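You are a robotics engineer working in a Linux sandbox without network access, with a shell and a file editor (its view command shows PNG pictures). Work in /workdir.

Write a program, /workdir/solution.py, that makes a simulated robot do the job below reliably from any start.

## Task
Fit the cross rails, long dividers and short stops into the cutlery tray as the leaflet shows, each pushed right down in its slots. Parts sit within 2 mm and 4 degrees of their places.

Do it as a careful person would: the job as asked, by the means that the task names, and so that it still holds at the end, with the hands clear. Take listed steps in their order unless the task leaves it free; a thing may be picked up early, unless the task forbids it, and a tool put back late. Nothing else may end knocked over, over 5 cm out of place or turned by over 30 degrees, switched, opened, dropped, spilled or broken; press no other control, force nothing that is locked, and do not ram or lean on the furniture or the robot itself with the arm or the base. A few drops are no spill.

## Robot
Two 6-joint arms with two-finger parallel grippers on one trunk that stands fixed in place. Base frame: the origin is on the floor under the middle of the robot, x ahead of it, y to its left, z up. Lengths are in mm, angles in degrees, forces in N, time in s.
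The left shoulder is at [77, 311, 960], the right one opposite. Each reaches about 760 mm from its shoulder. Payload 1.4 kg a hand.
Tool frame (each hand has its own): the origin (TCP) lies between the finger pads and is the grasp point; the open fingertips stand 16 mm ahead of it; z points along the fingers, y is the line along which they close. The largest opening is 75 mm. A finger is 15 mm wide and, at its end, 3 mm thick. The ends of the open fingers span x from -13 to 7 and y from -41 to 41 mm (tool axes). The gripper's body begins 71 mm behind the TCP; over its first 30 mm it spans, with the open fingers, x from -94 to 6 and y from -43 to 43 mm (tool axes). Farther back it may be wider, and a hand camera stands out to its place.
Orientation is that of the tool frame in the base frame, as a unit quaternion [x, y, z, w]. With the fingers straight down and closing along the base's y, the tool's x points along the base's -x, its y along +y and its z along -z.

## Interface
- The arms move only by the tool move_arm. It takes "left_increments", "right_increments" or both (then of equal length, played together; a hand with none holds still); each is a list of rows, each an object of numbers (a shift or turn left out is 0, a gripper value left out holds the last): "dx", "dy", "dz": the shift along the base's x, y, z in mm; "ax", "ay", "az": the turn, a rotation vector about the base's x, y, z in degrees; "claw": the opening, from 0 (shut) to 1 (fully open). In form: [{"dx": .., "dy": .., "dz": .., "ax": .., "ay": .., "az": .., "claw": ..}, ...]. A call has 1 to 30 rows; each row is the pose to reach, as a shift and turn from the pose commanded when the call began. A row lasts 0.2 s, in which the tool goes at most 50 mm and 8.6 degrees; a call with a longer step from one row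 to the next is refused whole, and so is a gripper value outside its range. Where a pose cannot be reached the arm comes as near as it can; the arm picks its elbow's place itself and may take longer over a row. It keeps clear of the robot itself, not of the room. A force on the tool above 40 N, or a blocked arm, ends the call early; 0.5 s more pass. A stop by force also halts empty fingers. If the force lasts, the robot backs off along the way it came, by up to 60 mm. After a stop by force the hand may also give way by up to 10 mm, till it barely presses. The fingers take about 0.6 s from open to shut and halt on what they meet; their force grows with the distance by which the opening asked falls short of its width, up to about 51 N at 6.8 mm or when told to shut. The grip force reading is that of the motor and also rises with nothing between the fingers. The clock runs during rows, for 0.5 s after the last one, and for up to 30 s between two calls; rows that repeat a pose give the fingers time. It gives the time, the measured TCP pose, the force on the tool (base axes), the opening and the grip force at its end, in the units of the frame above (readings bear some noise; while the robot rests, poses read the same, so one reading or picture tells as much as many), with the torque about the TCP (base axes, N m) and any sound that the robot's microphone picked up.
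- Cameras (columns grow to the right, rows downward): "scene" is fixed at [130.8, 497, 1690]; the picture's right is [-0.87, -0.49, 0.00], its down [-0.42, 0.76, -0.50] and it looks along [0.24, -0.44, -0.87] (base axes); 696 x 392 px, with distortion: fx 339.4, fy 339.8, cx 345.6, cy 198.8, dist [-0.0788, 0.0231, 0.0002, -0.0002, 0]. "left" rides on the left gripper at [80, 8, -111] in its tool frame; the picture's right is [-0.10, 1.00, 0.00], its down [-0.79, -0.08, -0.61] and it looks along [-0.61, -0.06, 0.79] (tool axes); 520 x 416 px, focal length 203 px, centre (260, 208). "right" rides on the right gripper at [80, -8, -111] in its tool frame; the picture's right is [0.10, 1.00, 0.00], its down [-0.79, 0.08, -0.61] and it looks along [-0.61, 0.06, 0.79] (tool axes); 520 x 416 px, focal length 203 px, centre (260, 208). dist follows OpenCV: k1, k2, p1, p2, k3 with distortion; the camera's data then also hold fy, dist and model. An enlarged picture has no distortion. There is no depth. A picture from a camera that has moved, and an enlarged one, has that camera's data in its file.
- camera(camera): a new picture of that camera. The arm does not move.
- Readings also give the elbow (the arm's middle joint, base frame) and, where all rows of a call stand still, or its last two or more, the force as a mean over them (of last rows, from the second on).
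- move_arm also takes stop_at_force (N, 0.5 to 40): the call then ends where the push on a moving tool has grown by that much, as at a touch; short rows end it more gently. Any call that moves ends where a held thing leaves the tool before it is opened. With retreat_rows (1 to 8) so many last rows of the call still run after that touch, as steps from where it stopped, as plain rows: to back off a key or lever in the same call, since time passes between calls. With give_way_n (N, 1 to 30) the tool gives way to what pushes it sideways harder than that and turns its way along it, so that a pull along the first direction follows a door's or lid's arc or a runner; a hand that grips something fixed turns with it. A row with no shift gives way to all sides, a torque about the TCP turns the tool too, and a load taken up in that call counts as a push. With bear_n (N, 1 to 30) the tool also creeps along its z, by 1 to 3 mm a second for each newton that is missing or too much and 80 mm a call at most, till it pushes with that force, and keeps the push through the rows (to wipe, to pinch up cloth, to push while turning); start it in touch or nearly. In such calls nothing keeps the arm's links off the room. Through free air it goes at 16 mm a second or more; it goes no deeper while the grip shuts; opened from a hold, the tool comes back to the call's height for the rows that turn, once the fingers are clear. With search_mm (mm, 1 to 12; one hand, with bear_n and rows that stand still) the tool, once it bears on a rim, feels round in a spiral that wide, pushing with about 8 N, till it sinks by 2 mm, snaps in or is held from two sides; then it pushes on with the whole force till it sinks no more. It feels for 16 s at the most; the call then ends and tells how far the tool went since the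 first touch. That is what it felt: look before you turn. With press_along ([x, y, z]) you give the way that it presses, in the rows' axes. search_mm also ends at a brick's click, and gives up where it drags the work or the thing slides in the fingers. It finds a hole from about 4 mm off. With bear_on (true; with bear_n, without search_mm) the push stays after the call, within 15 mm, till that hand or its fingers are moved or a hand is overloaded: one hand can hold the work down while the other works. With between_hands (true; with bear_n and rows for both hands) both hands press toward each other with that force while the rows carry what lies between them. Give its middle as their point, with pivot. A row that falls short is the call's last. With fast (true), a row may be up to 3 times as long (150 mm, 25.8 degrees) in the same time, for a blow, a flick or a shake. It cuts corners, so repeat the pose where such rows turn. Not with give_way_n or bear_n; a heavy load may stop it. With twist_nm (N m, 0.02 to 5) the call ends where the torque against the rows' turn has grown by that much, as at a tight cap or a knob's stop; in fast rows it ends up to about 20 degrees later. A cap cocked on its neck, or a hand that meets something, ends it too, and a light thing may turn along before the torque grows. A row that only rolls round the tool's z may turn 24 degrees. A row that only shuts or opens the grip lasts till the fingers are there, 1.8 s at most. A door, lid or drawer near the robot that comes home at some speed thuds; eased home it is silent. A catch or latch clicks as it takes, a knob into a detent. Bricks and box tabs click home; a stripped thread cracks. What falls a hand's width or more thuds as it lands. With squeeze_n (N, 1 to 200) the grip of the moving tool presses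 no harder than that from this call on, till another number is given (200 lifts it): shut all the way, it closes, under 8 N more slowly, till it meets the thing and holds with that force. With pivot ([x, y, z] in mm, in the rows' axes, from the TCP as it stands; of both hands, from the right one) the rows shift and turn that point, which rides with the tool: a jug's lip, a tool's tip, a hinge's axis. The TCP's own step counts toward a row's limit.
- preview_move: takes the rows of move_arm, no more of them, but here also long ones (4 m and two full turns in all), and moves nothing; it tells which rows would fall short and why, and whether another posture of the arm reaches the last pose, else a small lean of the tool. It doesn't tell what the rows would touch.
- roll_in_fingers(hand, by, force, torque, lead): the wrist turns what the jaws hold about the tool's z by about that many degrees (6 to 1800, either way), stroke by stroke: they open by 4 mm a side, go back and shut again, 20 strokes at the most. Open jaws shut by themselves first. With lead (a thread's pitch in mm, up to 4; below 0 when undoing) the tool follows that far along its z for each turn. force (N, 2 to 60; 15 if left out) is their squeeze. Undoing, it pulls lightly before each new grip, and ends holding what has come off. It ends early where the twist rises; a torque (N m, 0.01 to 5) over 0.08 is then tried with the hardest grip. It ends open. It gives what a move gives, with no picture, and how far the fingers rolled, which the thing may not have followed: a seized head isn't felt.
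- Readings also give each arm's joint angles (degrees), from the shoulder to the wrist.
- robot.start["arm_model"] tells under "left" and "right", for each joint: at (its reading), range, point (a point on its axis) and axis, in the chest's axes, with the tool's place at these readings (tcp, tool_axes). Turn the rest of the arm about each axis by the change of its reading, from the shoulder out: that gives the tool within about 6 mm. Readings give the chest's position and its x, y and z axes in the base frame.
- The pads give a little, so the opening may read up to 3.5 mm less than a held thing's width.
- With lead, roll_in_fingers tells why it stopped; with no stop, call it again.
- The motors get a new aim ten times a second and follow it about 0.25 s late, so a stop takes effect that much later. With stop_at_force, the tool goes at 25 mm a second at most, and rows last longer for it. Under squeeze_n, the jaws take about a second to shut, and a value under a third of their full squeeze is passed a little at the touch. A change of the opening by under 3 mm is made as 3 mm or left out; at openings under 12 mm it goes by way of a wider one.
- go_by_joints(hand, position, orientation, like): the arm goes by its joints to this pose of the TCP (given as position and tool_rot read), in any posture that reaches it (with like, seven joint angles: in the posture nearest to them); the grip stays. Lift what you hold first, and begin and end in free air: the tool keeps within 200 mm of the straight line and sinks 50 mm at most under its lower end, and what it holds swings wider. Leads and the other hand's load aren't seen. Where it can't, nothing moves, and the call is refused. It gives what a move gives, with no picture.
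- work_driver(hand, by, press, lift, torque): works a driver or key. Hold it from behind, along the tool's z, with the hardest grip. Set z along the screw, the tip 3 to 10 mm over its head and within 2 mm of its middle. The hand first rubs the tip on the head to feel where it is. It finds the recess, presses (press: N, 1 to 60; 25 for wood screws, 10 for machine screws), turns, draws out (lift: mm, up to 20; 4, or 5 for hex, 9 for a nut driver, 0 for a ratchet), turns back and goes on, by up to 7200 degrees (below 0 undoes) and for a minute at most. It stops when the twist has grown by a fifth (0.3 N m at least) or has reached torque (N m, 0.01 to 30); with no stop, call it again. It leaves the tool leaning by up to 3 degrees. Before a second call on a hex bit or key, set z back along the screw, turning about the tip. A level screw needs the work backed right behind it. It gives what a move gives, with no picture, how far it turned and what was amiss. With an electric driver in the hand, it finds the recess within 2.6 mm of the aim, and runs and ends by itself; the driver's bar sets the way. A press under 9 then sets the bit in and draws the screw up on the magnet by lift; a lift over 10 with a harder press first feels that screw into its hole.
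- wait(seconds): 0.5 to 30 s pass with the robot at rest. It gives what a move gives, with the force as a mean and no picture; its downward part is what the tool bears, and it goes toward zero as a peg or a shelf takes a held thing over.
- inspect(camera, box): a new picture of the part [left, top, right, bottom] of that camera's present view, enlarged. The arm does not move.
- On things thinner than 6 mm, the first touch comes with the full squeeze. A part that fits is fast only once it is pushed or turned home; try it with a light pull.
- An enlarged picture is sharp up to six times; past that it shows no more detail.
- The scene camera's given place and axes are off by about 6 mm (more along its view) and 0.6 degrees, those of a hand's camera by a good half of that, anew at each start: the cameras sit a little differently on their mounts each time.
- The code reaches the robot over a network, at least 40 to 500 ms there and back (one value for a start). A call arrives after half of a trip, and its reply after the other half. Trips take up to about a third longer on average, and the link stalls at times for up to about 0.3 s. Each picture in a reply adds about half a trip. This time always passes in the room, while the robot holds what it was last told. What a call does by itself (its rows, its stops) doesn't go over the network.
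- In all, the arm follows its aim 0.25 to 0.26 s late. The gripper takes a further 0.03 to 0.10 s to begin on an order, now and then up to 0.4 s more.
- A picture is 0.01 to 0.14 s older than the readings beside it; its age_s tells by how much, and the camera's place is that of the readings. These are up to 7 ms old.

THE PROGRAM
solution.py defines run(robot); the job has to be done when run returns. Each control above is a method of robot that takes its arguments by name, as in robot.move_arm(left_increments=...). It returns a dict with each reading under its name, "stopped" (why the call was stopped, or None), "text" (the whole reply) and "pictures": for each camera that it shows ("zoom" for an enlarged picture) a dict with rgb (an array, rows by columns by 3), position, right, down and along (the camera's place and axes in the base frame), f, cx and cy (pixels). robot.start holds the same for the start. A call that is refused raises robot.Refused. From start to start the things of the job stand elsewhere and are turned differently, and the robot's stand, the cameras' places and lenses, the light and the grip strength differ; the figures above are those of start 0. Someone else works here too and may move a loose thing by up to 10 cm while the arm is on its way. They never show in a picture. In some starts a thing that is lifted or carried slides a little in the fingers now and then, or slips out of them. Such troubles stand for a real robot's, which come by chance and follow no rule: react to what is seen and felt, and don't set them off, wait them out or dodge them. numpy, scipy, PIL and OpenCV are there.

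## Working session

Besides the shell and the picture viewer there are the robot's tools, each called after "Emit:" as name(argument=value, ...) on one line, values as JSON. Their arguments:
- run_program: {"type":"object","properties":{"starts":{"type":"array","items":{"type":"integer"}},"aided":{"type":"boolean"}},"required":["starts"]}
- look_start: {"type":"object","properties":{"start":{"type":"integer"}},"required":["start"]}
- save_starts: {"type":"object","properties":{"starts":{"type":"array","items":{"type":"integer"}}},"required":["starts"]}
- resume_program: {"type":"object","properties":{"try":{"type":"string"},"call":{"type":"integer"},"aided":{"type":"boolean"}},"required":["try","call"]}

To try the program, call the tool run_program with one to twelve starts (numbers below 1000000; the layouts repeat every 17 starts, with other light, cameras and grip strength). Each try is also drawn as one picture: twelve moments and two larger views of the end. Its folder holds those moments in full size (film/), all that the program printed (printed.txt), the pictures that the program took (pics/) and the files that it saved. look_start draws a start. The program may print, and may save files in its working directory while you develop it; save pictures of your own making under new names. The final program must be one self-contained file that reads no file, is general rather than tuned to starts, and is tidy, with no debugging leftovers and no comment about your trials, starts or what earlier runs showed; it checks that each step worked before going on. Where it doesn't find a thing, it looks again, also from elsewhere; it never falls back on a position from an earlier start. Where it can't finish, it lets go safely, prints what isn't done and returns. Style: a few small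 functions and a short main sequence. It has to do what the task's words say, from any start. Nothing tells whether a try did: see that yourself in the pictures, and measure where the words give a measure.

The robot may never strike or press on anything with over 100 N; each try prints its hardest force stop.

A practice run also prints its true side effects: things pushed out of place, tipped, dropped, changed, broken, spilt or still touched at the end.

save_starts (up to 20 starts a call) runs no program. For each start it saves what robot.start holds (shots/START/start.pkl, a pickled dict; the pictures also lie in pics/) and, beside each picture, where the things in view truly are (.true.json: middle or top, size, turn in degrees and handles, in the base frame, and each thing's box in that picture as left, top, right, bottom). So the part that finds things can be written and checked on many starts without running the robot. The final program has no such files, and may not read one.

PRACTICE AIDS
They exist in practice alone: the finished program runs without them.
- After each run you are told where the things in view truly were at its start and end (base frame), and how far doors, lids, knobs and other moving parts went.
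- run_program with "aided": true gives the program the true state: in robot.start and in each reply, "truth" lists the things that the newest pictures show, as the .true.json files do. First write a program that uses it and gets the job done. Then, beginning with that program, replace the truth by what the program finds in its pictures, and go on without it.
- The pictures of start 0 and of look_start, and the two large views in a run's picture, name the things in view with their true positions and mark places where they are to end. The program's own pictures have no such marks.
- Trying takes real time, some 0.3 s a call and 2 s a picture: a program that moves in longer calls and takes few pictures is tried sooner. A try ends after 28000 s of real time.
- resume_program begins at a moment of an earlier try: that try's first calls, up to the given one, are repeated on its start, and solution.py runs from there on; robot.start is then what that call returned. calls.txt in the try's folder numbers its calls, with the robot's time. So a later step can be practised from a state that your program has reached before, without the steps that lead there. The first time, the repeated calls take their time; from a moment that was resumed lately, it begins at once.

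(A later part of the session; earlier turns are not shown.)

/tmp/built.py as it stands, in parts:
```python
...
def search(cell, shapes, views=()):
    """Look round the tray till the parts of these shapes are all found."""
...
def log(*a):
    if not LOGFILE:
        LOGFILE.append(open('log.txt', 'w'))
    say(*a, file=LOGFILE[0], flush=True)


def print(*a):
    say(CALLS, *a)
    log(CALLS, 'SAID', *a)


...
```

```bash
cd /workdir/dev; cat src/a_geometry.py src/b_vision.py src/b_wsearch.py
```

```text
"""Fits the cross rails, long dividers and short stops into the cutlery tray."""
from collections import namedtuple
from contextlib import suppress
from itertools import product
from operator import attrgetter

import cv2
import numpy as np
from scipy.ndimage import maximum_filter
from scipy.optimize import least_squares, linear_sum_assignment
from scipy.spatial import cKDTree
from scipy.spatial.transform import Rotation

TABLE_Z, FOOT_Z = 740, 744
TABLE_COLOUR = (120, 123, 127)
WOOD = ((225, 190, 120), (130, 98, 54))
FELT = (160, 172, 168)
RED = ((200, 110, 70), (105, 48, 28))
BROWN = ((118, 76, 60), (62, 37, 27))
RAIL_X, STOP_X, DIVIDER_Y = (-90, -10), (50, 95), (51.5, 0, -51.5)


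def pose(position=(0, 0, 0), turn=(0, 0, 0)):
    matrix = np.eye(4)
    matrix[:3, :3] = Rotation.from_rotvec(turn, degrees=True).as_matrix()
    matrix[:3, 3] = position
    return matrix


def twist(matrix):
    return np.r_[matrix[:3, 3], Rotation.from_matrix(matrix[:3, :3]).as_rotvec(degrees=True)]


def apply(matrix, points):
    return np.asarray(points, float) @ matrix[:3, :3].T + matrix[:3, 3]


def yaw(place):
    return np.degrees(np.arctan2(place[1, 0], place[0, 0]))


def on_table(place):
    return pose((*place[:2, 3], TABLE_Z), (0, 0, yaw(place)))


def raised(place, height):
    return pose((0, 0, height)) @ place


def corners(xs, ys, zs):
    return np.stack(np.meshgrid(xs, ys, zs), -1).reshape(-1, 3).astype(float)


def unit(vectors):
    return vectors / (np.linalg.norm(vectors, axis=-1, keepdims=True) + 1e-12)


inv = np.linalg.inv
HALF_TURN = pose(turn=(0, 0, 180))
WAYS_ROUND = (np.eye(4), HALF_TURN)


class Trouble(Exception):
    """A step did not work."""


class Shape:
    """A block with cuts, as boxes and as points along its edges. The origin is the middle of its foot."""

    def __init__(self, name, size, cuts, colours, spacing):
        self.name, self.size, self.colours = name, np.array(size, float), colours
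        x, y, z = self.size
        block = np.array([(-x / 2, x / 2), (-y / 2, y / 2), (0, z)])
        cuts = np.sort(np.array(cuts, float), axis=2).clip(block[:, :1], block[:, 1:])
        grid = [np.unique(np.r_[block[a], cuts[:, a].ravel()]) for a in range(3)]
        middles = np.stack(np.meshgrid(*[(g[1:] + g[:-1]) / 2 for g in grid], indexing='ij'), -1)[..., None, :]
        solid = ~((middles > cuts[:, :, 0]) & (middles < cuts[:, :, 1])).all(-1).any(-1)
        self.boxes = self.merge_cells(grid, solid.copy())
        self.points, self.tangents = self.sample_edges(grid, np.pad(solid, 1).astype(int), spacing)

    @staticmethod
    def merge_cells(grid, solid):
        boxes = []
        while solid.any():
            low = np.argwhere(solid)[0]
            high = low + 1
            for axis in np.eye(3, dtype=int):
                while (high + axis <= solid.shape).all() and solid[tuple(map(slice, low, high + axis))].all():
                    high = high + axis
            solid[tuple(map(slice, low, high))] = False
            boxes.append([[grid[a][corner[a]] for a in range(3)] for corner in (low, high)])
        return np.array(boxes)

    @staticmethod
    def sample_edges(grid, solid, spacing):
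        points, tangents = [], []
        for axis in range(3):
            b, c = [a for a in range(3) if a != axis]
            cells = np.moveaxis(solid, axis, -1)
            odd = (cells[1:, 1:] + cells[:-1, 1:] + cells[1:, :-1] + cells[:-1, :-1]) % 2
            for i, j in np.argwhere(odd.any(-1)):
                for low, high in grid[axis][np.flatnonzero(np.diff(odd[i, j]))].reshape(-1, 2):
                    for along in np.linspace(low + 1.5, high - 1.5, max(3, int((high - low) / spacing))):
                        point = np.zeros(3)
                        point[[axis, b, c]] = along, grid[b][i], grid[c][j]
                        points.append(point)
                        tangents.append(np.eye(3)[axis])
        return np.array(points), np.array(tangents)


def span(middle, width):
    return middle - width / 2, middle + width / 2


TRAY = Shape('tray', (300, 220, 56),
             [((-140, 140), (-100, 100), (6, 56))]
             + [(span(x, 10.8), (-104, 104), (6, 56)) for x in RAIL_X]
             + [(span(x, 6.8), (-106, 106), (44, 56)) for x in STOP_X]
             + [((-144, 144), span(y, 6.8), (6, 56)) for y in DIVIDER_Y], WOOD, 6)
RAIL = Shape('cross rail', (207, 10, 22), [(span(x, 6.8), (-5, 5), (11, 22)) for x in DIVIDER_Y], RED, 4)
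DIVIDER = Shape('long divider', (287, 6, 50),
                [(span(x, 10.8), (-3, 3), (0, 11)) for x in RAIL_X]
                + [(span(x, 6.8), (-3, 3), (38, 50)) for x in STOP_X], WOOD, 5)
STOP = Shape('short stop', (56, 6, 50), [((s * 22, s * 28), (-3, 3), (0, 38)) for s in (1, -1)], BROWN, 2.5)
SEATS = {RAIL: [pose((x, 0, 6), (0, 0, 90)) for x in RAIL_X],
         DIVIDER: [pose((0, y, 6)) for y in DIVIDER_Y],
         STOP: [pose((x, y, 6), (0, 0, 90)) for x, y in ((95, 77.25), (50, 25.75), (95, -25.75), (50, -77.25))]}


class Thing:
    def __init__(self, shape, place):
        self.shape, self.pose, self.seat, self.strayed = shape, place, None, False

    @property
    def points(self):
        return apply(self.pose, self.shape.points)


def clearances(points, things):
    """The distance from each point to the things, up to 25; below 0 inside."""
    least = np.full(len(points), 25.0)
    for thing in things:
        local = apply(inv(thing.pose), points)
        near = (np.abs(local - (0, 0, thing.shape.size[2] / 2)) < thing.shape.size / 2 + 25).all(1)
        beyond = np.maximum(thing.shape.boxes[:, 0] - local[near, None], local[near, None] - thing.shape.boxes[:, 1])
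        least[near] = np.minimum(least[near], (np.linalg.norm(beyond.clip(0), axis=2) + beyond.max(2).clip(None, 0)).min(1))
    return least
class View:
    """A picture with its lens; eye is the pose of the camera (x right, y down, z ahead)."""

    def __init__(self, picture, eye):
        self.rgb, self.eye = picture['rgb'].astype(np.float32), eye
        self.soft = np.log(cv2.GaussianBlur(self.rgb, (0, 0), 1.3) + 15)
        self.focal, self.centre = picture['f'], np.array([picture['cx'], picture['cy']]) - 0.5
        self.size = np.array(self.rgb.shape[1::-1])
        self.free = np.ones(self.rgb.shape[:2], np.uint8)
        self.glare = cv2.erode(self.rgb[..., 1], np.ones((3, 3))) > 240

    def project(self, points):
        local = apply(inv(self.eye), points)
        return local[..., :2] / np.maximum(local[..., 2:], 1) * self.focal + self.centre

    def index(self, pixels):
        return tuple(np.moveaxis(np.clip(pixels + 0.5, 0, self.size - 1).astype(int), -1, 0)[::-1])

    def inside(self, pixels):
        return ((pixels > 3) & (pixels < self.size - 4)).all(-1) & (self.free[self.index(pixels)] > 0)

    def exposure(self):
        """How much brighter than usual the grey table looks."""
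        grey = (self.soft[..., 0] - self.soft[..., 2] < 0.12) & (self.rgb[..., 1] > 70) & (self.free > 0)
        return np.median(np.r_[self.rgb[grey, 1], TABLE_COLOUR[1]]) / TABLE_COLOUR[1]

    def shows(self, thing):
        return self.inside(self.project(thing.points)).mean()

    def hide(self, lumps):
        """Leave out what lies behind these convex lumps of the robot."""
        for lump in lumps:
            lump = lump[apply(inv(self.eye), lump)[:, 2] > 25]
            if len(lump) > 2:
                hull = cv2.convexHull(self.project(lump).astype(np.int32))
                cv2.fillConvexPoly(self.free, hull, 0)
                cv2.polylines(self.free, [hull], True, 0, 5)
        return self


Edges = namedtuple('Edges', 'view points normals steps weights')
# Shadows change the brightness but not the hue, so a step in hue counts three times.
TINT = 3 * np.eye(3) - 2 / 3


def sample(image, pixels):
    bands = np.array_split(pixels.astype(np.float32), len(pixels) // 30000 + 1)
    return np.concatenate([cv2.remap(image, band, None, cv2.INTER_LINEAR, borderMode=cv2.BORDER_REPLICATE) for band in bands])


def cast(origin, targets, things):
    """For rays through the targets: how far they get (1 at the target) and the colour that they meet."""
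    reach = np.full(len(targets), np.inf)
    colour = np.tile(np.array(TABLE_COLOUR, float), (len(targets), 1))
    for thing in things:
        back = inv(thing.pose)
        start = apply(back, origin)
        rays = apply(back, targets) - start + 1e-9
        ends = ((thing.shape.boxes - start)[:, :, :, None] / rays.T).astype(np.float32)
        entries, leave = np.minimum(ends[:, 0], ends[:, 1]), np.maximum(ends[:, 0], ends[:, 1]).min(1)
        enter = entries.max(1)
        enter = np.where((enter < leave) & (enter > 0), enter, np.inf)
        first, index = enter.argmin(0), np.arange(len(targets))
        distance = enter[first, index]
        top = np.abs(thing.pose[2, entries[first, :, index].argmax(1)]) > 0.7
        shade = np.where(top[:, None], *thing.shape.colours)
        if thing.shape is TRAY:
            shade[top & (start[2] + np.minimum(distance, 9) * rays[:, 2] < 7)] = FELT
        nearer = distance < reach
        reach[nearer], colour[nearer] = distance[nearer], shade[nearer]
    return reach, colour


def visible_edges(view, movers, things):
    """Edge points of the movers that the view shows, their normals in the picture and the colour step across.

    Their weights favour the short edges, which alone tell where a long part lies lengthwise."""
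    points = np.vstack([m.points for m in movers])
    tangents = np.vstack([m.shape.tangents @ m.pose[:3, :3].T for m in movers])
    origin = view.eye[:3, 3]
    keep = view.inside(view.project(points)) & (np.abs((unit(points - origin) * tangents).sum(1)) < 0.97)
    points, tangents = points[keep], tangents[keep]
    distance = np.linalg.norm(points - origin, axis=1)
    keep = cast(origin, points, things)[0] > 1 - 0.5 / distance
    points, tangents, distance = points[keep], tangents[keep], distance[keep]
    aside = unit(np.cross(tangents, points - origin)) * np.maximum(0.6, 1.2 * distance / view.focal)[:, None]
    step = np.log(cast(origin, points + aside, things)[1] / cast(origin, points - aside, things)[1]) @ TINT
    keep = np.linalg.norm(step, axis=1) > 0.3
    points, tangents, aside, step = points[keep], tangents[keep], aside[keep], step[keep]
    pixels = view.project(points)
    normals = unit(view.project(points + 0.1 * tangents) - pixels)[:, ::-1] * (1, -1)
    normals *= np.sign(((view.project(points + aside) - pixels) * normals).sum(1, keepdims=True))
    lengthwise = np.abs(tangents @ movers[0].pose[:3, 0]) > 0.7
    weights = (np.where(lengthwise, lengthwise.sum(), (~lengthwise).sum()) + 10) ** -0.5
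    return Edges(view, points, normals, unit(step) @ TINT, weights)


def find_edges(view, pixels, normals, steps, reach):
    """How far along each normal the expected colour step lies, and how clear it is (0 to 1)."""
    offsets = np.arange(-reach - 2, reach + 2.01, 0.5)
    line = pixels[:, None] + offsets[:, None] * normals[:, None]
    along = (normals[:, ::-1] * (1, -1))[:, None]
    colours = sum(sample(view.rgb, line + shift * along) for shift in (-1.5, 0, 1.5)) / 3
    rise = colours[:, 4:] + colours[:, 3:-1] - colours[:, 1:-3] - colours[:, :-4]
    level = colours.mean(1, keepdims=True) + 15
    rise = (rise / level * steps[:, None]).sum(-1)
    before, here, after = rise[:, :-2], rise[:, 1:-1], rise[:, 2:]
    offsets = offsets[3:-3]
    clear = np.where((here >= before) & (here > after), np.clip(here / 0.5, 0, 2), 0)
    best = (np.sqrt(clear) * np.exp(-(offsets / (reach + 1)) ** 2)).argmax(1)
    before, here, after, clear = (a[np.arange(len(best)), best] for a in (before, here, after, clear))
    fraction = np.clip((before - after) / (2 * np.minimum(before - 2 * here + after, -1e-9)), -1, 1)
    return offsets[best] + 0.5 * fraction, np.clip(clear * 1.3 - 0.3, 0, 1)


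def fit_edges(edges, frame, start, spread, reaches=(5, 3, 2)):
    """The share of the edges that fit, and the motion that lays them on the pictures'.

    It is sought from start on; start and its likely error, spread, are shifts and turns in the given frame."""
    state, prior = np.array(start, float), np.diag(1 / np.array(spread, float) ** 2)
    nudges = [frame @ pose(*np.split(0.01 * e, 2)) @ inv(frame) for e in np.eye(6)]
    for reach in reaches:
        slopes, gaps, clear, counts = [], [], [], []
        for view, points, normals, steps, weights in edges:
            points = apply(frame @ pose(state[:3], state[3:]) @ inv(frame), points)
            pixels = view.project(points)
            gap, weight = find_edges(view, pixels, normals, steps, reach)
            slopes.append(np.transpose([((view.project(apply(n, points)) - pixels) * normals).sum(1) / 0.01 for n in nudges]))
            gaps.append(gap)
            clear.append(weight * view.inside(pixels))
            counts.append(weights * np.where(view.glare[view.index(pixels)], 0.1, 1))
        slopes, gaps, clear = np.vstack(slopes), np.concatenate(gaps), np.concatenate(clear)
        change = np.zeros(6)
        for scale in np.geomspace(reach, max(0.5, reach / 5), 6):
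            weight = clear / (1 + ((gaps - slopes @ change) / scale) ** 2) ** 2 / (2 * scale) ** 2
            normal = (slopes.T * weight) @ slopes + prior
            change = np.linalg.solve(normal, (slopes.T * weight) @ gaps - prior @ (state - start))
        state += change
    fits = (np.abs(gaps - slopes @ change) < 1.2) & (clear > 0.1)
    return np.average(fits, weights=np.concatenate(counts)), frame @ pose(state[:3], state[3:]) @ inv(frame)


def likely_starts(edges, frame, reach, stride, count=4):
    """The shifts and turns of a lattice in the given frame at which the edges come closest to the pictures'."""
    lattice = np.stack(np.meshgrid(*[np.arange(-round(r / s), round(r / s) + 1) * s for r, s in zip(reach, stride)], indexing='ij'), -1)
    starts = lattice.reshape(-1, 6)
    turns = Rotation.from_rotvec(starts[:, 3:], degrees=True).as_matrix()
    score = np.zeros(len(starts))
    for view, points, normals, steps, weights in edges:
        chosen = np.searchsorted(weights.cumsum(), np.linspace(0, 0.999, min(160, len(points))) * weights.sum())
        pixels = view.project(apply(frame, apply(inv(frame), points[chosen]) @ turns.transpose(0, 2, 1) + starts[:, None, :3]))
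        aside = 1.7 * normals[chosen]
        rise = ((sample(view.soft, pixels + aside) - sample(view.soft, pixels - aside)) * steps[chosen]).sum(-1)
        score += (np.clip(rise, -0.1, 0.35) * view.inside(pixels)).mean(1) * weights.sum()
    peaks = np.flatnonzero(score == maximum_filter(score.reshape(lattice.shape[:-1]), 3).ravel())
    return list(starts[peaks[np.argsort(-score[peaks])[:count]]])


def match(views, movers, things, frame, spread, reach=None, stride=None, loyalty=0.05):
    """The share of the movers' edges that fit the views, and the motion that takes the movers there.

    A place that the search of the lattice finds must fit better by loyalty than the one near the present pose."""
    edges = [edge for edge in (visible_edges(view, movers, things) for view in views) if len(edge.points) > 3]
    if sum(len(edge.points) for edge in edges) < 15:
        return 0.0, np.eye(4)
    starts = [np.zeros(6)] + (likely_starts(edges, frame, reach, stride) if np.any(reach) else [])
    fits = [fit_edges(edges, frame, start, spread) for start in starts]
    return max(fits, key=lambda fit: fit[0] + loyalty * (fit is fits[0]))
GRID = 3
GROUND = np.stack(np.meshgrid(np.arange(90, 900, GRID), np.arange(-750, 750, GRID)), -1)
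Fit = namedtuple('Fit', 'share pose')


def best_fit(fits):
    return max(fits, key=lambda fit: fit.share, default=Fit(0, None))


def colour_map(views, height, colours, near):
    """How much like one of these colours each spot of a level plane looks; near views count most."""
    points = np.dstack([GROUND, np.full(GROUND.shape[:2], height)])
    total, count = 0, 0.1
    for view in views:
        pixels = view.project(points)
        seen = view.inside(pixels) / (1 + (np.linalg.norm(points - view.eye[:3, 3], axis=-1) / near) ** 6)
        difference = np.log(sample(view.rgb, pixels) + 15)[:, :, None] - np.log(np.minimum(np.multiply(colours, view.exposure()), 255) + 15)
        light = difference.mean(-1, keepdims=True)
        likeness = np.exp(-(((difference - light) / 0.15) ** 2).sum(-1) - (light[..., 0] / 0.5) ** 2).max(-1)
        total, count = total + likeness * seen, count + seen
    return (total / count).astype(np.float32)


def pattern_mean(image, points, turn):
    """The map's mean over a pattern of points, for each place of the pattern at this turn."""
    cells = np.round(apply(pose(turn=(0, 0, turn)), points)[:, :2] / GRID).astype(int)
    half = np.abs(cells).max(0)
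    kernel = np.zeros(2 * half[::-1] + 1, np.float32)
    np.add.at(kernel, tuple((cells + half).T[::-1]), 1 / len(cells))
    return cv2.filter2D(image, -1, kernel, borderType=cv2.BORDER_CONSTANT)


def within(place, half_sides):
    """The spots of the map that lie in a rectangle round this pose."""
    return (np.abs((GROUND - place[:2, 3]) @ place[:2, :2]) < half_sides).all(-1)


def best_places(score, turns, z, apart, count):
    """The poses at the highest peaks of the maps score(turn), some way apart lengthwise or across."""
    maps = np.array([score(turn) for turn in turns])
    best, places = maps.max(0), []
    while len(places) < count and best.max() > 0.05:
        i, j = np.unravel_index(best.argmax(), best.shape)
        places.append(pose((*GROUND[i, j], z), (0, 0, turns[maps[:, i, j].argmax()])))
        debug('peak', score=best.max(), at=twist(places[-1])[[0, 1, 5]])
        best[within(places[-1], apart)] = 0
    return places


def tray_places(view):
    """Where a wooden rim surrounds felt."""
    rim = cv2.dilate(colour_map([view], TABLE_Z + 56, WOOD, 900), np.ones((5, 5)))
    felt = colour_map([view], TABLE_Z + 6, [FELT], 900)
    ring = TRAY.points[TRAY.points[:, 2] == 56]
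    floor = corners(np.linspace(-110, 110, 23), np.linspace(-70, 70, 15), 0)
    walls = [ring[ring[:, axis] * sign >= TRAY.size[axis] / 2 - 10] for axis, sign in product((0, 1), (1, -1))]

    def score(turn):
        return np.prod([pattern_mean(rim, wall, turn) + 0.1 for wall in walls], 0) ** 0.5 * pattern_mean(felt, floor, turn)

    return best_places(score, np.arange(-90, 90, 4), TABLE_Z, 25, 4)


def locate_tray(view):
    """The tray's pose as this view alone has it, or None."""
    def fitted(place):
        tray = Thing(TRAY, place)
        for reach in ((12, 12, 30, 0, 0, 4), (6, 6, 15, 0, 0, 2), None):
            share, motion = match([view], [tray], [tray], raised(tray.pose, 40), (6, 6, 12, 3, 3, 3), reach, (3, 3, 15, 1, 1, 2))
            tray.pose = motion @ tray.pose
        debug('tray', view, [tray], [tray], share=share, shown=view.shows(tray), at=twist(tray.pose))
        return Fit(share * (view.shows(tray) > 0.75), tray.pose)

    best = best_fit(map(fitted, tray_places(view)))
    return best_fit([best, fitted(best.pose @ HALF_TURN)]).pose if best.share > 0.72 else None


def ridge_map(view, height):
    """How much each spot of a level plane looks like a narrow, bright strip of wood."""
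    brightness = sample(view.soft[..., 0], view.project(np.dstack([GROUND, np.full(GROUND.shape[:2], height)])))
    ridge = cv2.morphologyEx(brightness, cv2.MORPH_TOPHAT, np.ones((5, 5)))
    return np.minimum(ridge / 0.25, 1) * np.sqrt(colour_map([view], height, WOOD, 330))


def part_places(views, shape, tray):
    """Where a bar of this shape's length and colour stands, clear of the tray."""
    length, width, height = shape.size
    top, side = colour_map(views, FOOT_Z + height, shape.colours[:1], 330), colour_map(views, FOOT_Z + 0.6 * height, shape.colours, 330)
    images = [np.sqrt(top * side)] + [0.6 * ridge_map(view, FOOT_Z + height - 2) for view in views[-2:] if shape is DIVIDER]
    images = [image * ~within(tray.pose, TRAY.size[:2] / 2 + 6) for image in images]
    bar, flanks = (corners(np.arange(-length / 2, length / 2), ys, 0) for ys in ((0,), (-width / 2 - 9, width / 2 + 9)))
    ends = corners(np.outer((-1, 1), length / 2 + np.arange(4, 15)).ravel(), 0, 0)

    def score(turn):
        return np.max([pattern_mean(image, bar, turn) - pattern_mean(image, flanks, turn) - 0.4 * pattern_mean(image, ends, turn)
                       for image in images], 0)

    return best_places(score, np.arange(-90, 90, 400 / length), FOOT_Z, (0.7 * length, 12), 8)
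```

```bash
cd /workdir/dev; cat src/c_arm.py; cat exp10.py; cat /tmp/way.py; cat final.py
```

```text
JOINTS = [0, 1, 3, 4, 5, 6]
STIFFNESS = np.radians([80, 80, 80, 12, 10, 10]) * 1000
FULL_OPENING = 75
TIP = (3.5, 0, 15.5)
DOWN = pose(turn=(0, 180, 0))
FINGER_OUTLINE = [((7.3, 20.8, -49), (7.1, 6.4, -14.2)), ((7.1, 6.4, -14.2), (6.9, 1.9, 12)),
                  ((6.9, 1.9, 12), (5, 0.7, 15.4)), ((-2.6, -0.6, 16), (-30.2, 0.2, -15.7))]


FINGER_Z, FINGER_BACK, FINGER_THICK = (-70, -46, -35, -15, 16), (-94, -94, -58, -31, -4), (28, 22, 16, 6.5, 3)
FINGER = [corners(np.linspace(np.interp(z, FINGER_Z, FINGER_BACK), 7, 9), (0, np.interp(z, FINGER_Z, FINGER_THICK)), z)
          for z in np.linspace(16, -70, 17)]
PALM = corners(np.linspace(-94, 6, 6), np.linspace(-43, 43, 6), (-71, -101))
WRIST = corners((-75, -13), (-31, 31), (-101, -170))
CAMERA = corners((70, 83, 96), np.linspace(-20, 20, 5), (-104, -132))
JOINT = corners((-40, 40), (-40, 40), (-40, 40))


def hand_lumps(opening):
    """The hand as convex lumps, in the tool's frame."""
    pieces = [np.vstack(FINGER[first:first + 5]) + (0, opening / 2, 0) for first in range(0, 16, 4)]
    return [piece * (1, sign, 1) for piece in pieces for sign in (1, -1)] + [PALM, WRIST, CAMERA]


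def hand_points(opening):
    return np.vstack(hand_lumps(opening))


def hand_pose(position, heading, lean=0):
    """Fingers down, leaning forward along the heading; the camera is behind them."""
    return pose(position, (0, 0, heading)) @ pose(turn=(0, -lean, 0)) @ DOWN


def gap(first, second):
    """Shift and turn from one pose to another, in the base's axes."""
    turn = Rotation.from_matrix(second[:3, :3] @ first[:3, :3].T).as_rotvec(degrees=True)
    return np.r_[second[:3, 3] - first[:3, 3], turn]


def nudged(place, step):
    """The pose shifted, and turned about its own origin, in the base's axes."""
    moved = pose(turn=step[3:]) @ place
    moved[:3, 3] = place[:3, 3] + step[:3]
    return moved


def frame_of(position, axes):
    place = pose(position)
    place[:3, :3] = Rotation.from_matrix(np.transpose(axes)).as_matrix()
    return place


class Arm:
    """Joint angles and aims are as the motors read them; tool poses are true ones, as far as the camera has shown.

    offsets and base come from the calibration; fix corrects what is left at the place where the hand now works."""

    def __init__(self, robot, side):
        self.robot, self.side = robot, side
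        model = {key: np.array(value) for key, value in robot.start['arm_model'][side].items()}
        self.zero, self.limits = model['at'][JOINTS], model['range'][JOINTS]
        self.pivots, self.axes = model['point'][JOINTS] + robot.start['chest position'], unit(model['axis'][JOINTS])
        self.rest = frame_of(model['tcp'] + robot.start['chest position'], model['tool_axes'])
        self.sign = np.sign(self.pivots[0, 1])
        self.offsets, self.base, self.fix, self.sag = np.zeros(6), np.eye(4), np.eye(4), np.zeros(6)
        self.held, self.hold = None, None
        self.read(robot.start)
        self.aim = self.reading
        self.lens = robot.start['pictures'][side]
        self.mount = inv(self.tool) @ frame_of(self.lens['position'], [self.lens[key] for key in ('right', 'down', 'along')])
        self.finger_share = 0.5

    def chain(self, joints):
        """The tool's pose, its Jacobian (per radian) and a point on each joint's axis."""
        turns = Rotation.from_rotvec(self.axes * (joints - self.zero)[:, None], degrees=True).as_matrix()
        link, step, pivots, axes = np.eye(4), np.eye(4), np.zeros((6, 3)), np.zeros((6, 3))
        for i, turn in enumerate(turns):
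            pivots[i], axes[i] = apply(link, self.pivots[i]), link[:3, :3] @ self.axes[i]
            step[:3, :3], step[:3, 3] = turn, self.pivots[i] - turn @ self.pivots[i]
            link = link @ step
        tool = link @ self.rest
        return tool, np.vstack([np.cross(axes, tool[:3, 3] - pivots).T, axes.T]), pivots

    def inverse(self, tool, joints, limits):
        weights = np.array([1, 1, 1, 200, 200, 200.0])
        for _ in range(40):
            reached, jacobian, _ = self.chain(joints)
            miss = gap(reached, tool)
            miss = np.r_[miss[:3], np.radians(miss[3:])] * weights
            if np.linalg.norm(miss) < 0.02:
                break
            jacobian = jacobian * weights[:, None]
            step = np.degrees(jacobian.T @ np.linalg.solve(jacobian @ jacobian.T + 100 * np.eye(6), miss))
            joints = np.clip(joints + step * min(1, 20 / np.abs(step).max()), *limits.T)
        return joints, np.linalg.norm(miss)

    def solve(self, tool, seed=None, margin=2):
        """The joint angles for a true pose, and by how much they miss it."""
        seed = self.joints if seed is None else seed
        limits = self.limits + self.offsets[:, None] + (margin, -margin)
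        joints, miss = self.inverse(inv(self.fix @ self.base) @ tool, seed + self.offsets, limits)
        return joints - self.offsets, miss

    def tool_at(self, joints):
        return self.fix @ self.base @ self.chain(joints + self.offsets)[0]

    @property
    def tool(self):
        return self.tool_at(self.joints)

    @property
    def eye(self):
        return self.tool @ self.mount

    def lumps(self, joints=None):
        """The hand and the arm's links as convex lumps."""
        joints = self.joints if joints is None else joints
        tool, pivots = self.tool_at(joints), self.chain(joints)[2]
        links = [np.vstack([JOINT + point for point in np.linspace(pivots[i], pivots[i + 1], 4)]) for i in (1, 2, 3)]
        return [apply(tool, lump) for lump in hand_lumps(self.opening)] + links

    def read(self, reply):
        self.reading = pose(reply[self.side + '_position'])
        self.reading[:3, :3] = Rotation.from_quat(reply[self.side + '_tool_rot']).as_matrix()
        angles = np.array(reply[self.side + '_joint angles'])[JOINTS]
        self.joints = self.inverse(self.reading, angles, self.limits + (-9, 9))[0]
        self.opening = reply[self.side + '_gripper_width']
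        self.force = np.array(reply[self.side + '_wrist_force'])
        self.correct(np.eye(4))

    def correct(self, motion):
        self.fix = motion @ self.fix
        if self.held:
            self.held.pose = self.tool @ self.hold

    def play(self, aims, opening=None):
        """Send aims as rows, in steps that the robot takes."""
        steps = [self.aim]
        for aim in aims:
            start, way = steps[-1], gap(steps[-1], aim)
            count = int(max(np.linalg.norm(way[:3]) / 45, np.linalg.norm(way[3:]) / 8)) + 1
            steps += [nudged(start, way * (i + 1) / count) for i in range(count)]
        for first in range(1, len(steps), 30):
            batch = steps[first:first + 30]
            rows = [dict(zip(('dx', 'dy', 'dz', 'ax', 'ay', 'az'), gap(self.aim, aim).tolist())) for aim in batch]
            if opening is not None:
                rows[0]['claw'] = opening / FULL_OPENING
            reply = self.robot.move_arm(**{self.side + '_increments': rows})
            self.read(reply)
            cut_short = reply['stopped'] or 'out of reach' in reply['text']
            self.aim = nudged(self.reading, self.sag) if cut_short else batch[-1]
            if self.held and (self.opening < 2 or 'left the tool' in reply['text']):
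                name, self.held = self.held.shape.name, None
                raise Trouble(f'a {name} slipped out of the fingers')
            if cut_short:
                return

    def line(self, start, end, speed):
        """Aims within reach that take the tool along a straight line, easing in and out."""
        first, last = (self.inverse(aim, seed, self.limits)[0] for aim, seed in ((start, self.joints), (end, self.zero)))
        way = gap(start, end)
        turn = np.linalg.norm(way[3:])
        count = int(7.5 * max(np.linalg.norm(way[:3]), 6 * turn, 3 * np.abs(last - first).max()) / speed) + 1
        aims = []
        for share in np.arange(1, count + 1) / count:
            share = share ** 2 * (3 - 2 * share)
            aim, joints = nudged(start, share * way), first + share * (last - first)
            if turn > 120:
                aim[:3, :3] = self.chain(joints)[0][:3, :3]
            aims.append(self.chain(self.inverse(aim, joints, self.limits + (1, -1))[0])[0])
        return aims

    def aim_for(self, tool, push=np.zeros(6)):
        """The soft joints' aim must lead them for the tool to rest at this pose and exert this force and moment."""
        reading, jacobian, _ = self.chain(self.solve(tool)[0])
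        lead = jacobian @ (jacobian.T @ push / STIFFNESS)
        return nudged(reading, self.sag + np.r_[np.radians(lead[:3]), lead[3:]])

    def move(self, *tools, speed=170, opening=None, pause=1):
        """Through free air."""
        aims = [self.aim]
        for tool in tools:
            aims += self.line(aims[-1], self.aim_for(tool), speed)
        self.play(aims[1:] + aims[-1:] * pause, opening)
        self.sag += 0.25 * np.clip(gap(self.reading, self.aim) - self.sag, -4, 4)

    def settle(self, tool, within=1.0, tries=4):
        """Work the soft joints' lag off, till the tool rests at this pose; gives how far from it the tool stays."""
        goal, start, lead = self.chain(self.solve(tool)[0])[0], self.aim, np.zeros(6)
        for _ in range(tries):
            miss = gap(self.reading, goal)
            if np.linalg.norm(miss * (1, 1, 0.6, 1, 1, 2)) < within or np.abs(lead).max() == 8:
                break
            lead = np.clip(lead + 0.8 * np.clip(miss, -6, 6), -8, 8)
            self.play([nudged(start, lead)] * 2)
        return np.linalg.norm(gap(self.tool, tool)[:3])

    def grip(self, opening):
        self.play([self.aim] * 4, opening)

    def picture(self, point=None, times=1):
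        """A picture from the hand's camera, enlarged round a point if one is given."""
        if point is None:
            picture = self.robot.camera(camera=self.side)['pictures'][self.side]
        else:
            lens = View(self.lens, self.eye)
            half = lens.size / times / 2
            middle = np.clip(lens.project(point), half, lens.size - half)
            box = np.r_[middle - half, middle + half].astype(int).tolist()
            picture = self.robot.inspect(camera=self.side, box=box)['pictures']['zoom']
        return View(picture, self.eye).hide(self.lumps()[:-3])

    def find_fingers(self, view):
        """Correct the camera's mount by where it sees the open fingers, if this view shows them best so far."""
        view = View({**self.lens, 'rgb': view.rgb}, self.mount)
        points, normals = [], []
        for sign, ends in product((1, -1), FINGER_OUTLINE):
            start, end = np.add(ends, (0, self.opening / 2, 0)) * (1, sign, 1)
            points += list(np.linspace(start, end, 14)[1:-1])
            normals += [unit(view.project(end) - view.project(start))[::-1] * (-sign, sign)] * 12
        edges = [Edges(view, np.array(points), np.array(normals), np.full((len(points), 3), 0.577), np.ones(len(points)))]
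        starts = likely_starts(edges, view.eye, (9, 9, 12, 0, 0, 0), (1.5, 1.5, 3, 1, 1, 1))
        share, motion = max((fit_edges(edges, view.eye, start, (3, 3, 3, 0.1, 0.1, 0.1)) for start in starts), key=lambda fit: fit[0])
        debug('fingers', share=share, moved=twist(inv(self.mount) @ inv(motion) @ self.mount))
        if share > self.finger_share:
            self.finger_share, self.mount = share, inv(motion) @ self.mount

    def calibrate(self, sightings):
        """Fit joint offsets and base to pairs of joint angles and true camera poses; gives how far each is missed."""
        def misses(values):
            self.offsets, self.base, self.fix = values[:6], pose(values[6:9], values[9:]), np.eye(4)
            return np.array([gap(self.tool_at(joints) @ self.mount, eye) for joints, eye in sightings]) * (1, 1, 1, 5, 5, 5)

        spread = (2.5,) * 6 + (60, 60, 4, 0.4, 0.4, 8)
        values = least_squares(lambda v: np.r_[misses(v).ravel(), v / spread], np.zeros(12)).x
        return np.abs(misses(values)).max(1)
def survey(cell):
    views = []
    for arm in cell.arms:
        cell.park(cell.other(arm))
        views += calibrate(cell, arm)
    cell.tick_off(Thing(RAIL, np.eye(4)), SEATS[RAIL][0])
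    search(cell, SEATS, views)


def fill_tray(cell):
    survey(cell)
    fill_seats(cell, RAIL)


plain_run = run


def resumed(robot):
    robot.start['pictures'] = {side: robot.camera(camera=side)['pictures'][side] for side in ('left', 'right')}
    plain_run(robot)


run = guarded(resumed)
import sys,json,glob,os,pickle
sys.path.insert(0,'/workdir/dev')
import numpy as np,cv2,build
os.chdir('/tmp')
V=build.module(['dbg.py'])
REC=[]
V.debug=V._debug=lambda tag,*a,**k: REC.append(k) if tag=='tray' else None
for run in sys.argv[1:]:
    d='/workdir/runs/'+run
    P=sorted([f for f in glob.glob(d+'/pics/*.png') if not os.path.basename(f).startswith('000')],key=lambda f:(int(os.path.basename(f).split('_')[0]),f))
    for f in [P[0]]+[[f for f in P if 'right' in f][0]]:
        p=json.load(open(f[:-4]+'.json')); p['rgb']=cv2.imread(f)[:,:,::-1]
        eye=V.frame_of(p['position'],[p[k] for k in('right','down','along')])
        mount=V.frame_of((80,8,-111),[[-.1,1,0],[-.79,-.08,-.61],[-.61,-.06,.79]]) if 'left' in os.path.basename(f) else V.frame_of((80,-8,-111),[[.1,1,0],[-.79,.08,-.61],[-.61,.06,.79]])
        v=V.View(p,eye).hide([V.apply(eye@V.inv(mount),l) for l in V.hand_lumps(75)])
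        REC.clear(); s=V.locate_tray(v)
        print(run,os.path.basename(f),None if s is None else np.round(V.twist(s)[[0,1,5]]),'best %.2f turned %.2f'%(max(k['share'] for k in REC[:-1]),REC[-1]['share']),flush=True)
"""Writes solution.py without the debug calls."""
import ast,re,os,build
lines=build.source().split('\n')
drop=set()
isdebug=lambda n: isinstance(n,ast.Expr) and isinstance(n.value,ast.Call) and getattr(n.value.func,'id','')=='debug'
for n in ast.walk(ast.parse('\n'.join(lines))):
    if isdebug(n) or isinstance(n,ast.For) and all(map(isdebug,n.body)):
        drop|=set(range(n.lineno-1,n.end_lineno))
s='\n'.join(l for i,l in enumerate(lines) if i not in drop)
compile(s,'solution.py','exec')
assert not re.search(r'debug|_error\(',s)
open(os.path.dirname(os.path.abspath(__file__))+'/../solution.py','w').write(s); print(len(s.split('\n')),'lines')
```

```bash
cd /workdir; ls runs | tail -30; sed -n 90,125p runs/039_start262/calls.txt | cut -c1-170; cat dev/ed.py; cat dev/full.py; sed -n 1,80p dev/dbg.py
```

```text
031_start249
031_start250
031_start251
031_start252
031_start253
031_start254
032_start254
033_start254
034_start254
035_start254
036_start254
037_start254
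038_start1002
038_start1019
038_start1036
038_start1053
038_start1070
038_start254
039_start255
039_start256
039_start257
039_start258
039_start259
039_start260
039_start261
039_start262
039_start263
039_start264
039_start268
039_start271
90 190.4 s move_arm
91 194.3 s move_arm
92 196.9 s move_arm
93 198.9 s move_arm
94 199.0 s inspect
95 199.3 s camera
96 201.2 s move_arm
97 202.9 s move_arm
98 204.0 s move_arm
99 207.8 s move_arm
100 210.4 s move_arm
101 212.2 s move_arm
102 212.4 s inspect
103 212.6 s camera
104 213.7 s move_arm
105 215.1 s move_arm
106 217.1 s move_arm
107 223.5 s move_arm
108 226.9 s move_arm
109 227.0 s camera
110 227.3 s inspect
111 233.3 s move_arm
112 233.4 s camera
113 233.7 s inspect
114 239.3 s move_arm
115 244.6 s move_arm
116 244.7 s camera
117 244.9 s inspect
118 261.2 s move_arm
119 267.2 s move_arm
120 267.3 s camera
121 269.8 s move_arm
122 271.6 s move_arm
123 271.7 s camera
124 273.4 s move_arm
125 274.4 s move_arm
def edit(path, *pairs):
    s=open(path).read()
    for a,b in pairs:
        assert s.count(a)==1,(path,a,s.count(a))
        s=s.replace(a,b)
    open(path,'w').write(s)
run = guarded(run)
import pickle
np.set_printoptions(precision=1, suppress=True, linewidth=220)
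COUNT = [0]
LOGFILE = []
say = print


def log(*a):
    if not LOGFILE:
        LOGFILE.append(open('log.txt', 'w'))
    say(*a, file=LOGFILE[0], flush=True)


def print(*a):
    say(CALLS, *a)
    log(CALLS, 'SAID', *a)


LOG = []
DUMP = {}


def overlay(view, movers, things, scale=1.5):
    im = cv2.resize(view.rgb.astype(np.uint8)[:, :, ::-1], None, fx=scale, fy=scale, interpolation=cv2.INTER_CUBIC)
    _, pts, nor, st, _ = visible_edges(view, movers, things)
    if len(pts) == 0:
        return im
    px = view.project(pts)
    g_, w = find_edges(view, px, nor, st, 2)
    for p, g, c in zip(px, g_, w):
        q = ((p + 0.5) * scale - 0.5) * 16
        cv2.circle(im, (int(q[0]), int(q[1])), 16, (0, 255, 0) if abs(g) < 1.2 and c > .1 else (255, 0, 255), -1, cv2.LINE_AA, 4)
    return im


def debug(tag, view=None, movers=None, things=None, **values):
    name = ''
    if view is not None:
        COUNT[0] += 1
        name = 'd%03d_%s.jpg' % (COUNT[0], tag)
        cv2.imwrite(name, overlay(view, movers, things))
        DUMP[COUNT[0]] = dict(call=view.call, eye=view.eye, free=np.packbits(view.free), movers=[things.index(m) for m in movers if m in things],
                              things=[(t.shape.name, t.pose) for t in things])
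    log('[%d]' % CALLS[0], name or tag, *['%s=%s' % (k, np.round(v, 2) if not isinstance(v, str) else v) for k, v in values.items()])


CALLS = [0]


class Logged:
    def __init__(self, robot):
        self._robot, self.start, self.Refused, self.last = robot, robot.start, robot.Refused, robot.start
        self.truth = robot.start.get('truth')

    def __getattr__(self, name):
        def call(**kw):
            CALLS[0] += 1
            if CALLS[0] > 1500:
                raise SystemExit('too many calls')
            reply = getattr(self._robot, name)(**kw)
            self.truth = reply.get('truth') or self.truth
            if reply.get('truth') and CALLS[0] < 60:
                SEEN.extend(t for t in truth_things(self.truth) if t.shape is not TRAY)
            if 'time' in reply:
                self.last = reply
                extra = [l for l in reply['text'].split('\n') if l and not l.startswith(('left_', 'right_', 'time', 'chest', 'truth')) and 'joints allow' not in l]
                if extra or reply['stopped']:
                    log('[%d] NOTE' % CALLS[0], reply['stopped'], extra)
            return reply
        return call


_play = Arm.play


def logged_play(self, aims, opening=None, **kw):
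    before = (self.aim, self.reading)
    ok = _play(self, aims, opening, **kw)
    LOG.append((CALLS[0], self.side, before, np.array(aims), self.reading, self.joints, self.force, self.opening))
    return ok
```

```bash
cd /workdir; for d in runs/*/; do f=$d/log.txt; [ -f $f ] && grep -c "miss" $f | sed "s|^|$d |"; done | tail -40; grep " miss " runs/037*/log.txt | head -10 | cut -c1-260
```

```text
runs/025_start8/ 24
runs/025_start9/ 9
runs/026_start200/ 19
runs/026_start201/ 17
runs/026_start202/ 17
runs/026_start203/ 17
runs/026_start204/ 19
runs/026_start205/ 18
runs/026_start206/ 17
runs/026_start207/ 17
runs/026_start208/ 19
runs/026_start209/ 17
runs/026_start210/ 17
runs/026_start211/ 19
runs/028_start213/ 17
runs/028_start218/ 20
runs/029_start17/ 21
runs/029_start22/ 17
runs/029_start224/ 17
runs/029_start225/ 20
runs/029_start226/ 17
runs/029_start227/ 17
runs/029_start228/ 19
runs/029_start229/ 17
runs/029_start235/ 19
runs/029_start238/ 21
runs/029_start32/ 17
runs/029_start46/ 17
runs/030_start235/ 17
runs/030_start238/ 22
runs/030_start242/ 19
runs/032_start254/ 18
runs/036_start254/ 11
runs/037_start254/ 10
runs/038_start1002/ 10
runs/038_start1019/ 11
runs/038_start1036/ 10
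runs/038_start1053/ 10
runs/038_start1070/ 10
runs/038_start254/ 10
[7] miss joints=[ 49.3  14.8  89.8  55.2 112.7  51. ] miss=[0.8 0.7] offsets=[-0.2  0.2  0.5  1.6  0.3 -0.2] base=[20.2 -1.2  0.7  0.5 -0.1 -0.1]
[9] miss joints=[ 34.4  37.1  64.8  63.8  80.  -39. ] miss=[1.  1.1 0.9] offsets=[-0.2  0.2  0.4  1.6  0.5 -0.2] base=[18.7 -3.2  0.8  0.4 -0.1 -0.1]
[11] miss joints=[ 35.4  14.9 103.   30.6  89.3   0.6] miss=[1.2 1.  1.  0.9] offsets=[-0.2  0.2  0.3  1.7  0.5 -0.2] base=[18.7 -2.4 -0.1  0.4 -0.1 -0.1]
[13] miss joints=[ 20.8  13.8  91.4  53.2  65.8 -49.5] miss=[1.5 1.2 0.9 0.8 0.8] offsets=[-0.2  0.1  0.4  1.6  0.5 -0.3] base=[18.5 -3.7  0.3  0.4 -0.  -0.1]
[18] miss joints=[ 56.   25.1  76.5  60.5 114.1  49.8] miss=[0.5 0.6] offsets=[ 0.   0.7 -0.9 -1.   0.2  2.8] base=[  0.3 -23.1   0.5  -0.6   0.2  -0. ]
[20] miss joints=[41.2 54.6 32.8 78.  90.3 -0.5] miss=[0.7 1.3 1.4] offsets=[ 0.1  0.4 -0.3 -1.   0.4  3. ] base=[  3.5 -22.4   0.8  -0.5   0.1   0.3]
[22] miss joints=[ 32.6  32.5  76.5  50.4  68.  -45. ] miss=[0.8 1.9 1.2 1.9] offsets=[ 0.   0.4 -0.4 -1.1  0.5  2.8] base=[  2.6 -20.9   1.1  -0.5   0.1   0.2]
[24] miss joints=[40.7 24.5 89.6 36.7 89.8 -1.5] miss=[0.8 1.9 1.2 2.1 0.9] offsets=[ 0.   0.4 -0.4 -1.1  0.4  2.8] base=[  3.6 -22.1   0.7  -0.5   0.1   0.2]
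```

```bash
cd /workdir; cat > /tmp/bases.py <<'E'
import glob,re,numpy as np
for f in sorted(glob.glob('/workdir/runs/02[5-9]*/log.txt')+glob.glob('/workdir/runs/03*/log.txt')):
    L=[l for l in open(f) if ' miss joints' in l]
    rows=[]
    for l in L:
        n=len(re.search(r'miss=\[(.*?)\]',l).group(1).split())
        rows.append((n,np.array(re.search(r'base=\[(.*?)\]',l).group(1).split(),float)))
    last=[b for (n,b),(m,_) in zip(rows,rows[1:]+[(0,0)]) if m<n]
    if len(last)>=2: print(f.split('/')[-2],len(last),np.round(last[0],1),np.round(last[-1]-last[0],1))
E
python3 /tmp/bases.py | cut -c1-150
```

```text
025_start123 2 [-15.1  20.6   1.6   0.6   0.2  -1.7] [ 11.  -28.3   1.3  -1.3  -0.6  -0.7]
025_start132 2 [ 5.  -8.9  1.2  0.4  0.2  3.8] [ 10.  -18.3  -2.3  -1.1  -0.2   0. ]
025_start5 2 [-18.8  -8.6   1.1   0.5   0.5   1. ] [ 23.  -17.7  -0.5  -1.   -1.   -0.1]
025_start8 2 [-28.4  13.4   0.9   0.2  -0.3   0. ] [ 9.2 -5.2  4.4 -0.5  0.3 -1.1]
025_start9 2 [-35.5   9.9   1.3   0.6  -0.5  -0.6] [-14.1 -18.6  -1.   -0.9   1.3  -0.8]
026_start200 2 [  8.2 -17.4  -1.4   0.3   0.1   4.3] [  7.7 -12.9   0.9  -1.   -0.2  -0.3]
026_start201 2 [-15.1  22.6  -0.2   0.3   0.2  -2.9] [ -8.  -12.6  -0.2  -0.5  -0.3  -0.5]
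026_start202 2 [20.3 16.  -3.1  0.3 -0.1 -0.6] [ -4.9 -18.8   4.2  -0.7  -0.5   0.2]
026_start203 2 [ 22.  -10.1  -0.7   0.2  -0.    0.4] [ -9.5 -15.1   0.5  -0.6  -0.3   0.5]
026_start204 2 [-20.9 -11.5  -1.5   0.4  -0.5   0.9] [ 11.5 -14.    2.3  -0.8   0.3  -0.2]
026_start205 2 [ 40.5 -12.5  -0.9   0.6  -0.4  -0.1] [-17.7 -17.5  -2.1  -1.    1.    0.7]
026_start206 2 [10.8 13.1 -2.   0.5 -0.3 -0.9] [ -4.5 -20.1   3.4  -0.9   0.    0.2]
026_start207 2 [-5.6 40.  -1.8  0.6 -0.1 -1.3] [ -5.3 -21.3   5.5  -1.    0.   -0.7]
026_start208 2 [-11.1  17.3  -1.1   0.3  -0.3  -1.7] [  0.4 -14.3   2.3  -0.8   0.1  -1. ]
026_start209 2 [-22.1  -7.3   2.6   0.6   0.7   1.1] [ 18.3 -18.7   0.8  -1.2  -0.8  -0.7]
026_start210 2 [  8.1 -18.6   3.6   0.3  -0.5  -0.2] [-13.5  -7.3  -5.   -0.5   0.8   0.4]
026_start211 2 [ 21.3 -10.6  -0.2   0.6   0.    1.2] [ -4.1 -14.7   1.8  -0.9  -0.3   0.4]
028_start213 2 [-28.4   7.2   0.5   0.2  -0.7  -1.2] [-10.1  -4.   -1.3  -0.3   0.9  -1.1]
028_start218 2 [-12.2  27.4  -0.9   0.5   0.1  -2.8] [ -8.3 -26.5   3.5  -1.1  -0.2  -0.1]
029_start17 2 [-33.1  -1.1   1.4   1.   -0.1   1. ] [ 19.5 -32.    3.7  -1.8   0.   -0.7]
029_start22 2 [-17.7  -6.1  -1.2   0.4   0.4   0.6] [ 21.1 -20.6   1.1  -0.9  -0.9   0.3]
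029_start224 2 [-3.2 40.5 -2.2  0.4 -0.4 -1.6] [ -5.9 -15.9   2.6  -0.7   0.2  -0.8]
029_start225 2 [-12.5  16.1   0.6   0.4   0.   -1.6] [  3.8 -18.    1.9  -1.   -0.1  -0.9]
029_start226 2 [-20.8  -4.6   2.6   0.6   0.5   0.9] [ 24.7 -22.7  -3.4  -1.   -0.9   0.1]
029_start227 2 [  9.  -19.8   2.3   0.4  -0.3  -0. ] [ -9.  -11.   -3.   -0.5   0.4   0.9]
029_start228 2 [30.2 -8.9 -3.4  0.5 -0.3  0.9] [-13.5 -14.5   6.1  -0.8  -0.2   0.7]
029_start229 2 [-27.9  23.8   1.9   0.6  -0.1  -0.5] [ 15.8 -16.6  -2.4  -0.9   0.   -0.2]
029_start235 2 [-9.7 24.8 -2.5  0.4 -0.  -2.7] [-14.6 -14.8   1.9  -0.7   0.   -0.8]
029_start238 2 [-23.4 -10.7  -0.8   0.4  -0.4   0.6] [ 11.2 -11.1   2.9  -0.8   0.2  -0.6]
029_start32 2 [15.9 21.4  0.8  0.8 -0.  -0.5] [ -0.6 -27.2   0.2  -1.2  -0.6   0. ]
029_start46 2 [24.7 19.7  0.2  0.5 -0.9 -0.9] [-44.4 -12.1   0.8  -0.7   1.7  -0.4]
030_start235 2 [-11.3  23.8  -1.7   0.3   0.   -2.6] [-12.4 -13.3   1.5  -0.5  -0.   -0.9]
030_start238 2 [-23.1 -10.8  -0.7   0.4  -0.4   0.6] [12.2 -9.   3.4 -0.7  0.1 -0.6]
030_start242 2 [-15.1  19.4   0.7   0.5   0.1  -1.5] [  8.1 -22.9  -0.7  -1.1  -0.2  -0.7]
032_start254 2 [19.4 -4.5  0.8  0.3 -0.  -0. ] [-13.2 -16.5  -0.5  -0.8   0.    0.1]
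036_start254 2 [18.8 -4.6  0.4  0.3 -0.1 -0. ] [-15.3 -16.3   1.   -0.8   0.1   0.1]
037_start254 2 [18.5 -3.7  0.3  0.4 -0.  -0.1] [-14.9 -18.4   0.4  -0.9   0.1   0.3]
038_start1002 2 [24.3 -6.8 -1.1  0.2 -0.1  0.5] [ -8.5 -15.3   0.3  -0.5  -0.4   0.5]
038_start1019 2 [23.3 -7.2 -0.3  0.2 -0.1  0.5] [-11.1 -22.2   1.1  -0.9  -0.2   0.5]
038_start1036 2 [19.5 -3.5  1.3  0.4  0.2  0.3] [ -5.7 -21.   -0.9  -0.8  -0.5   0.6]
038_start1053 2 [20.4 -3.2  1.8  0.4 -0.1  0.1] [-12.1 -21.9  -0.3  -1.   -0.1   0.4]
038_start1070 2 [22.7 -8.7 -1.1  0.3 -0.1  0.3] [-12.5 -17.1   0.9  -0.8  -0.1   0.3]
038_start254 2 [18.8 -6.4  1.5  0.3  0.   0.1] [-13.5 -16.2  -1.2  -0.9  -0.    0. ]
```

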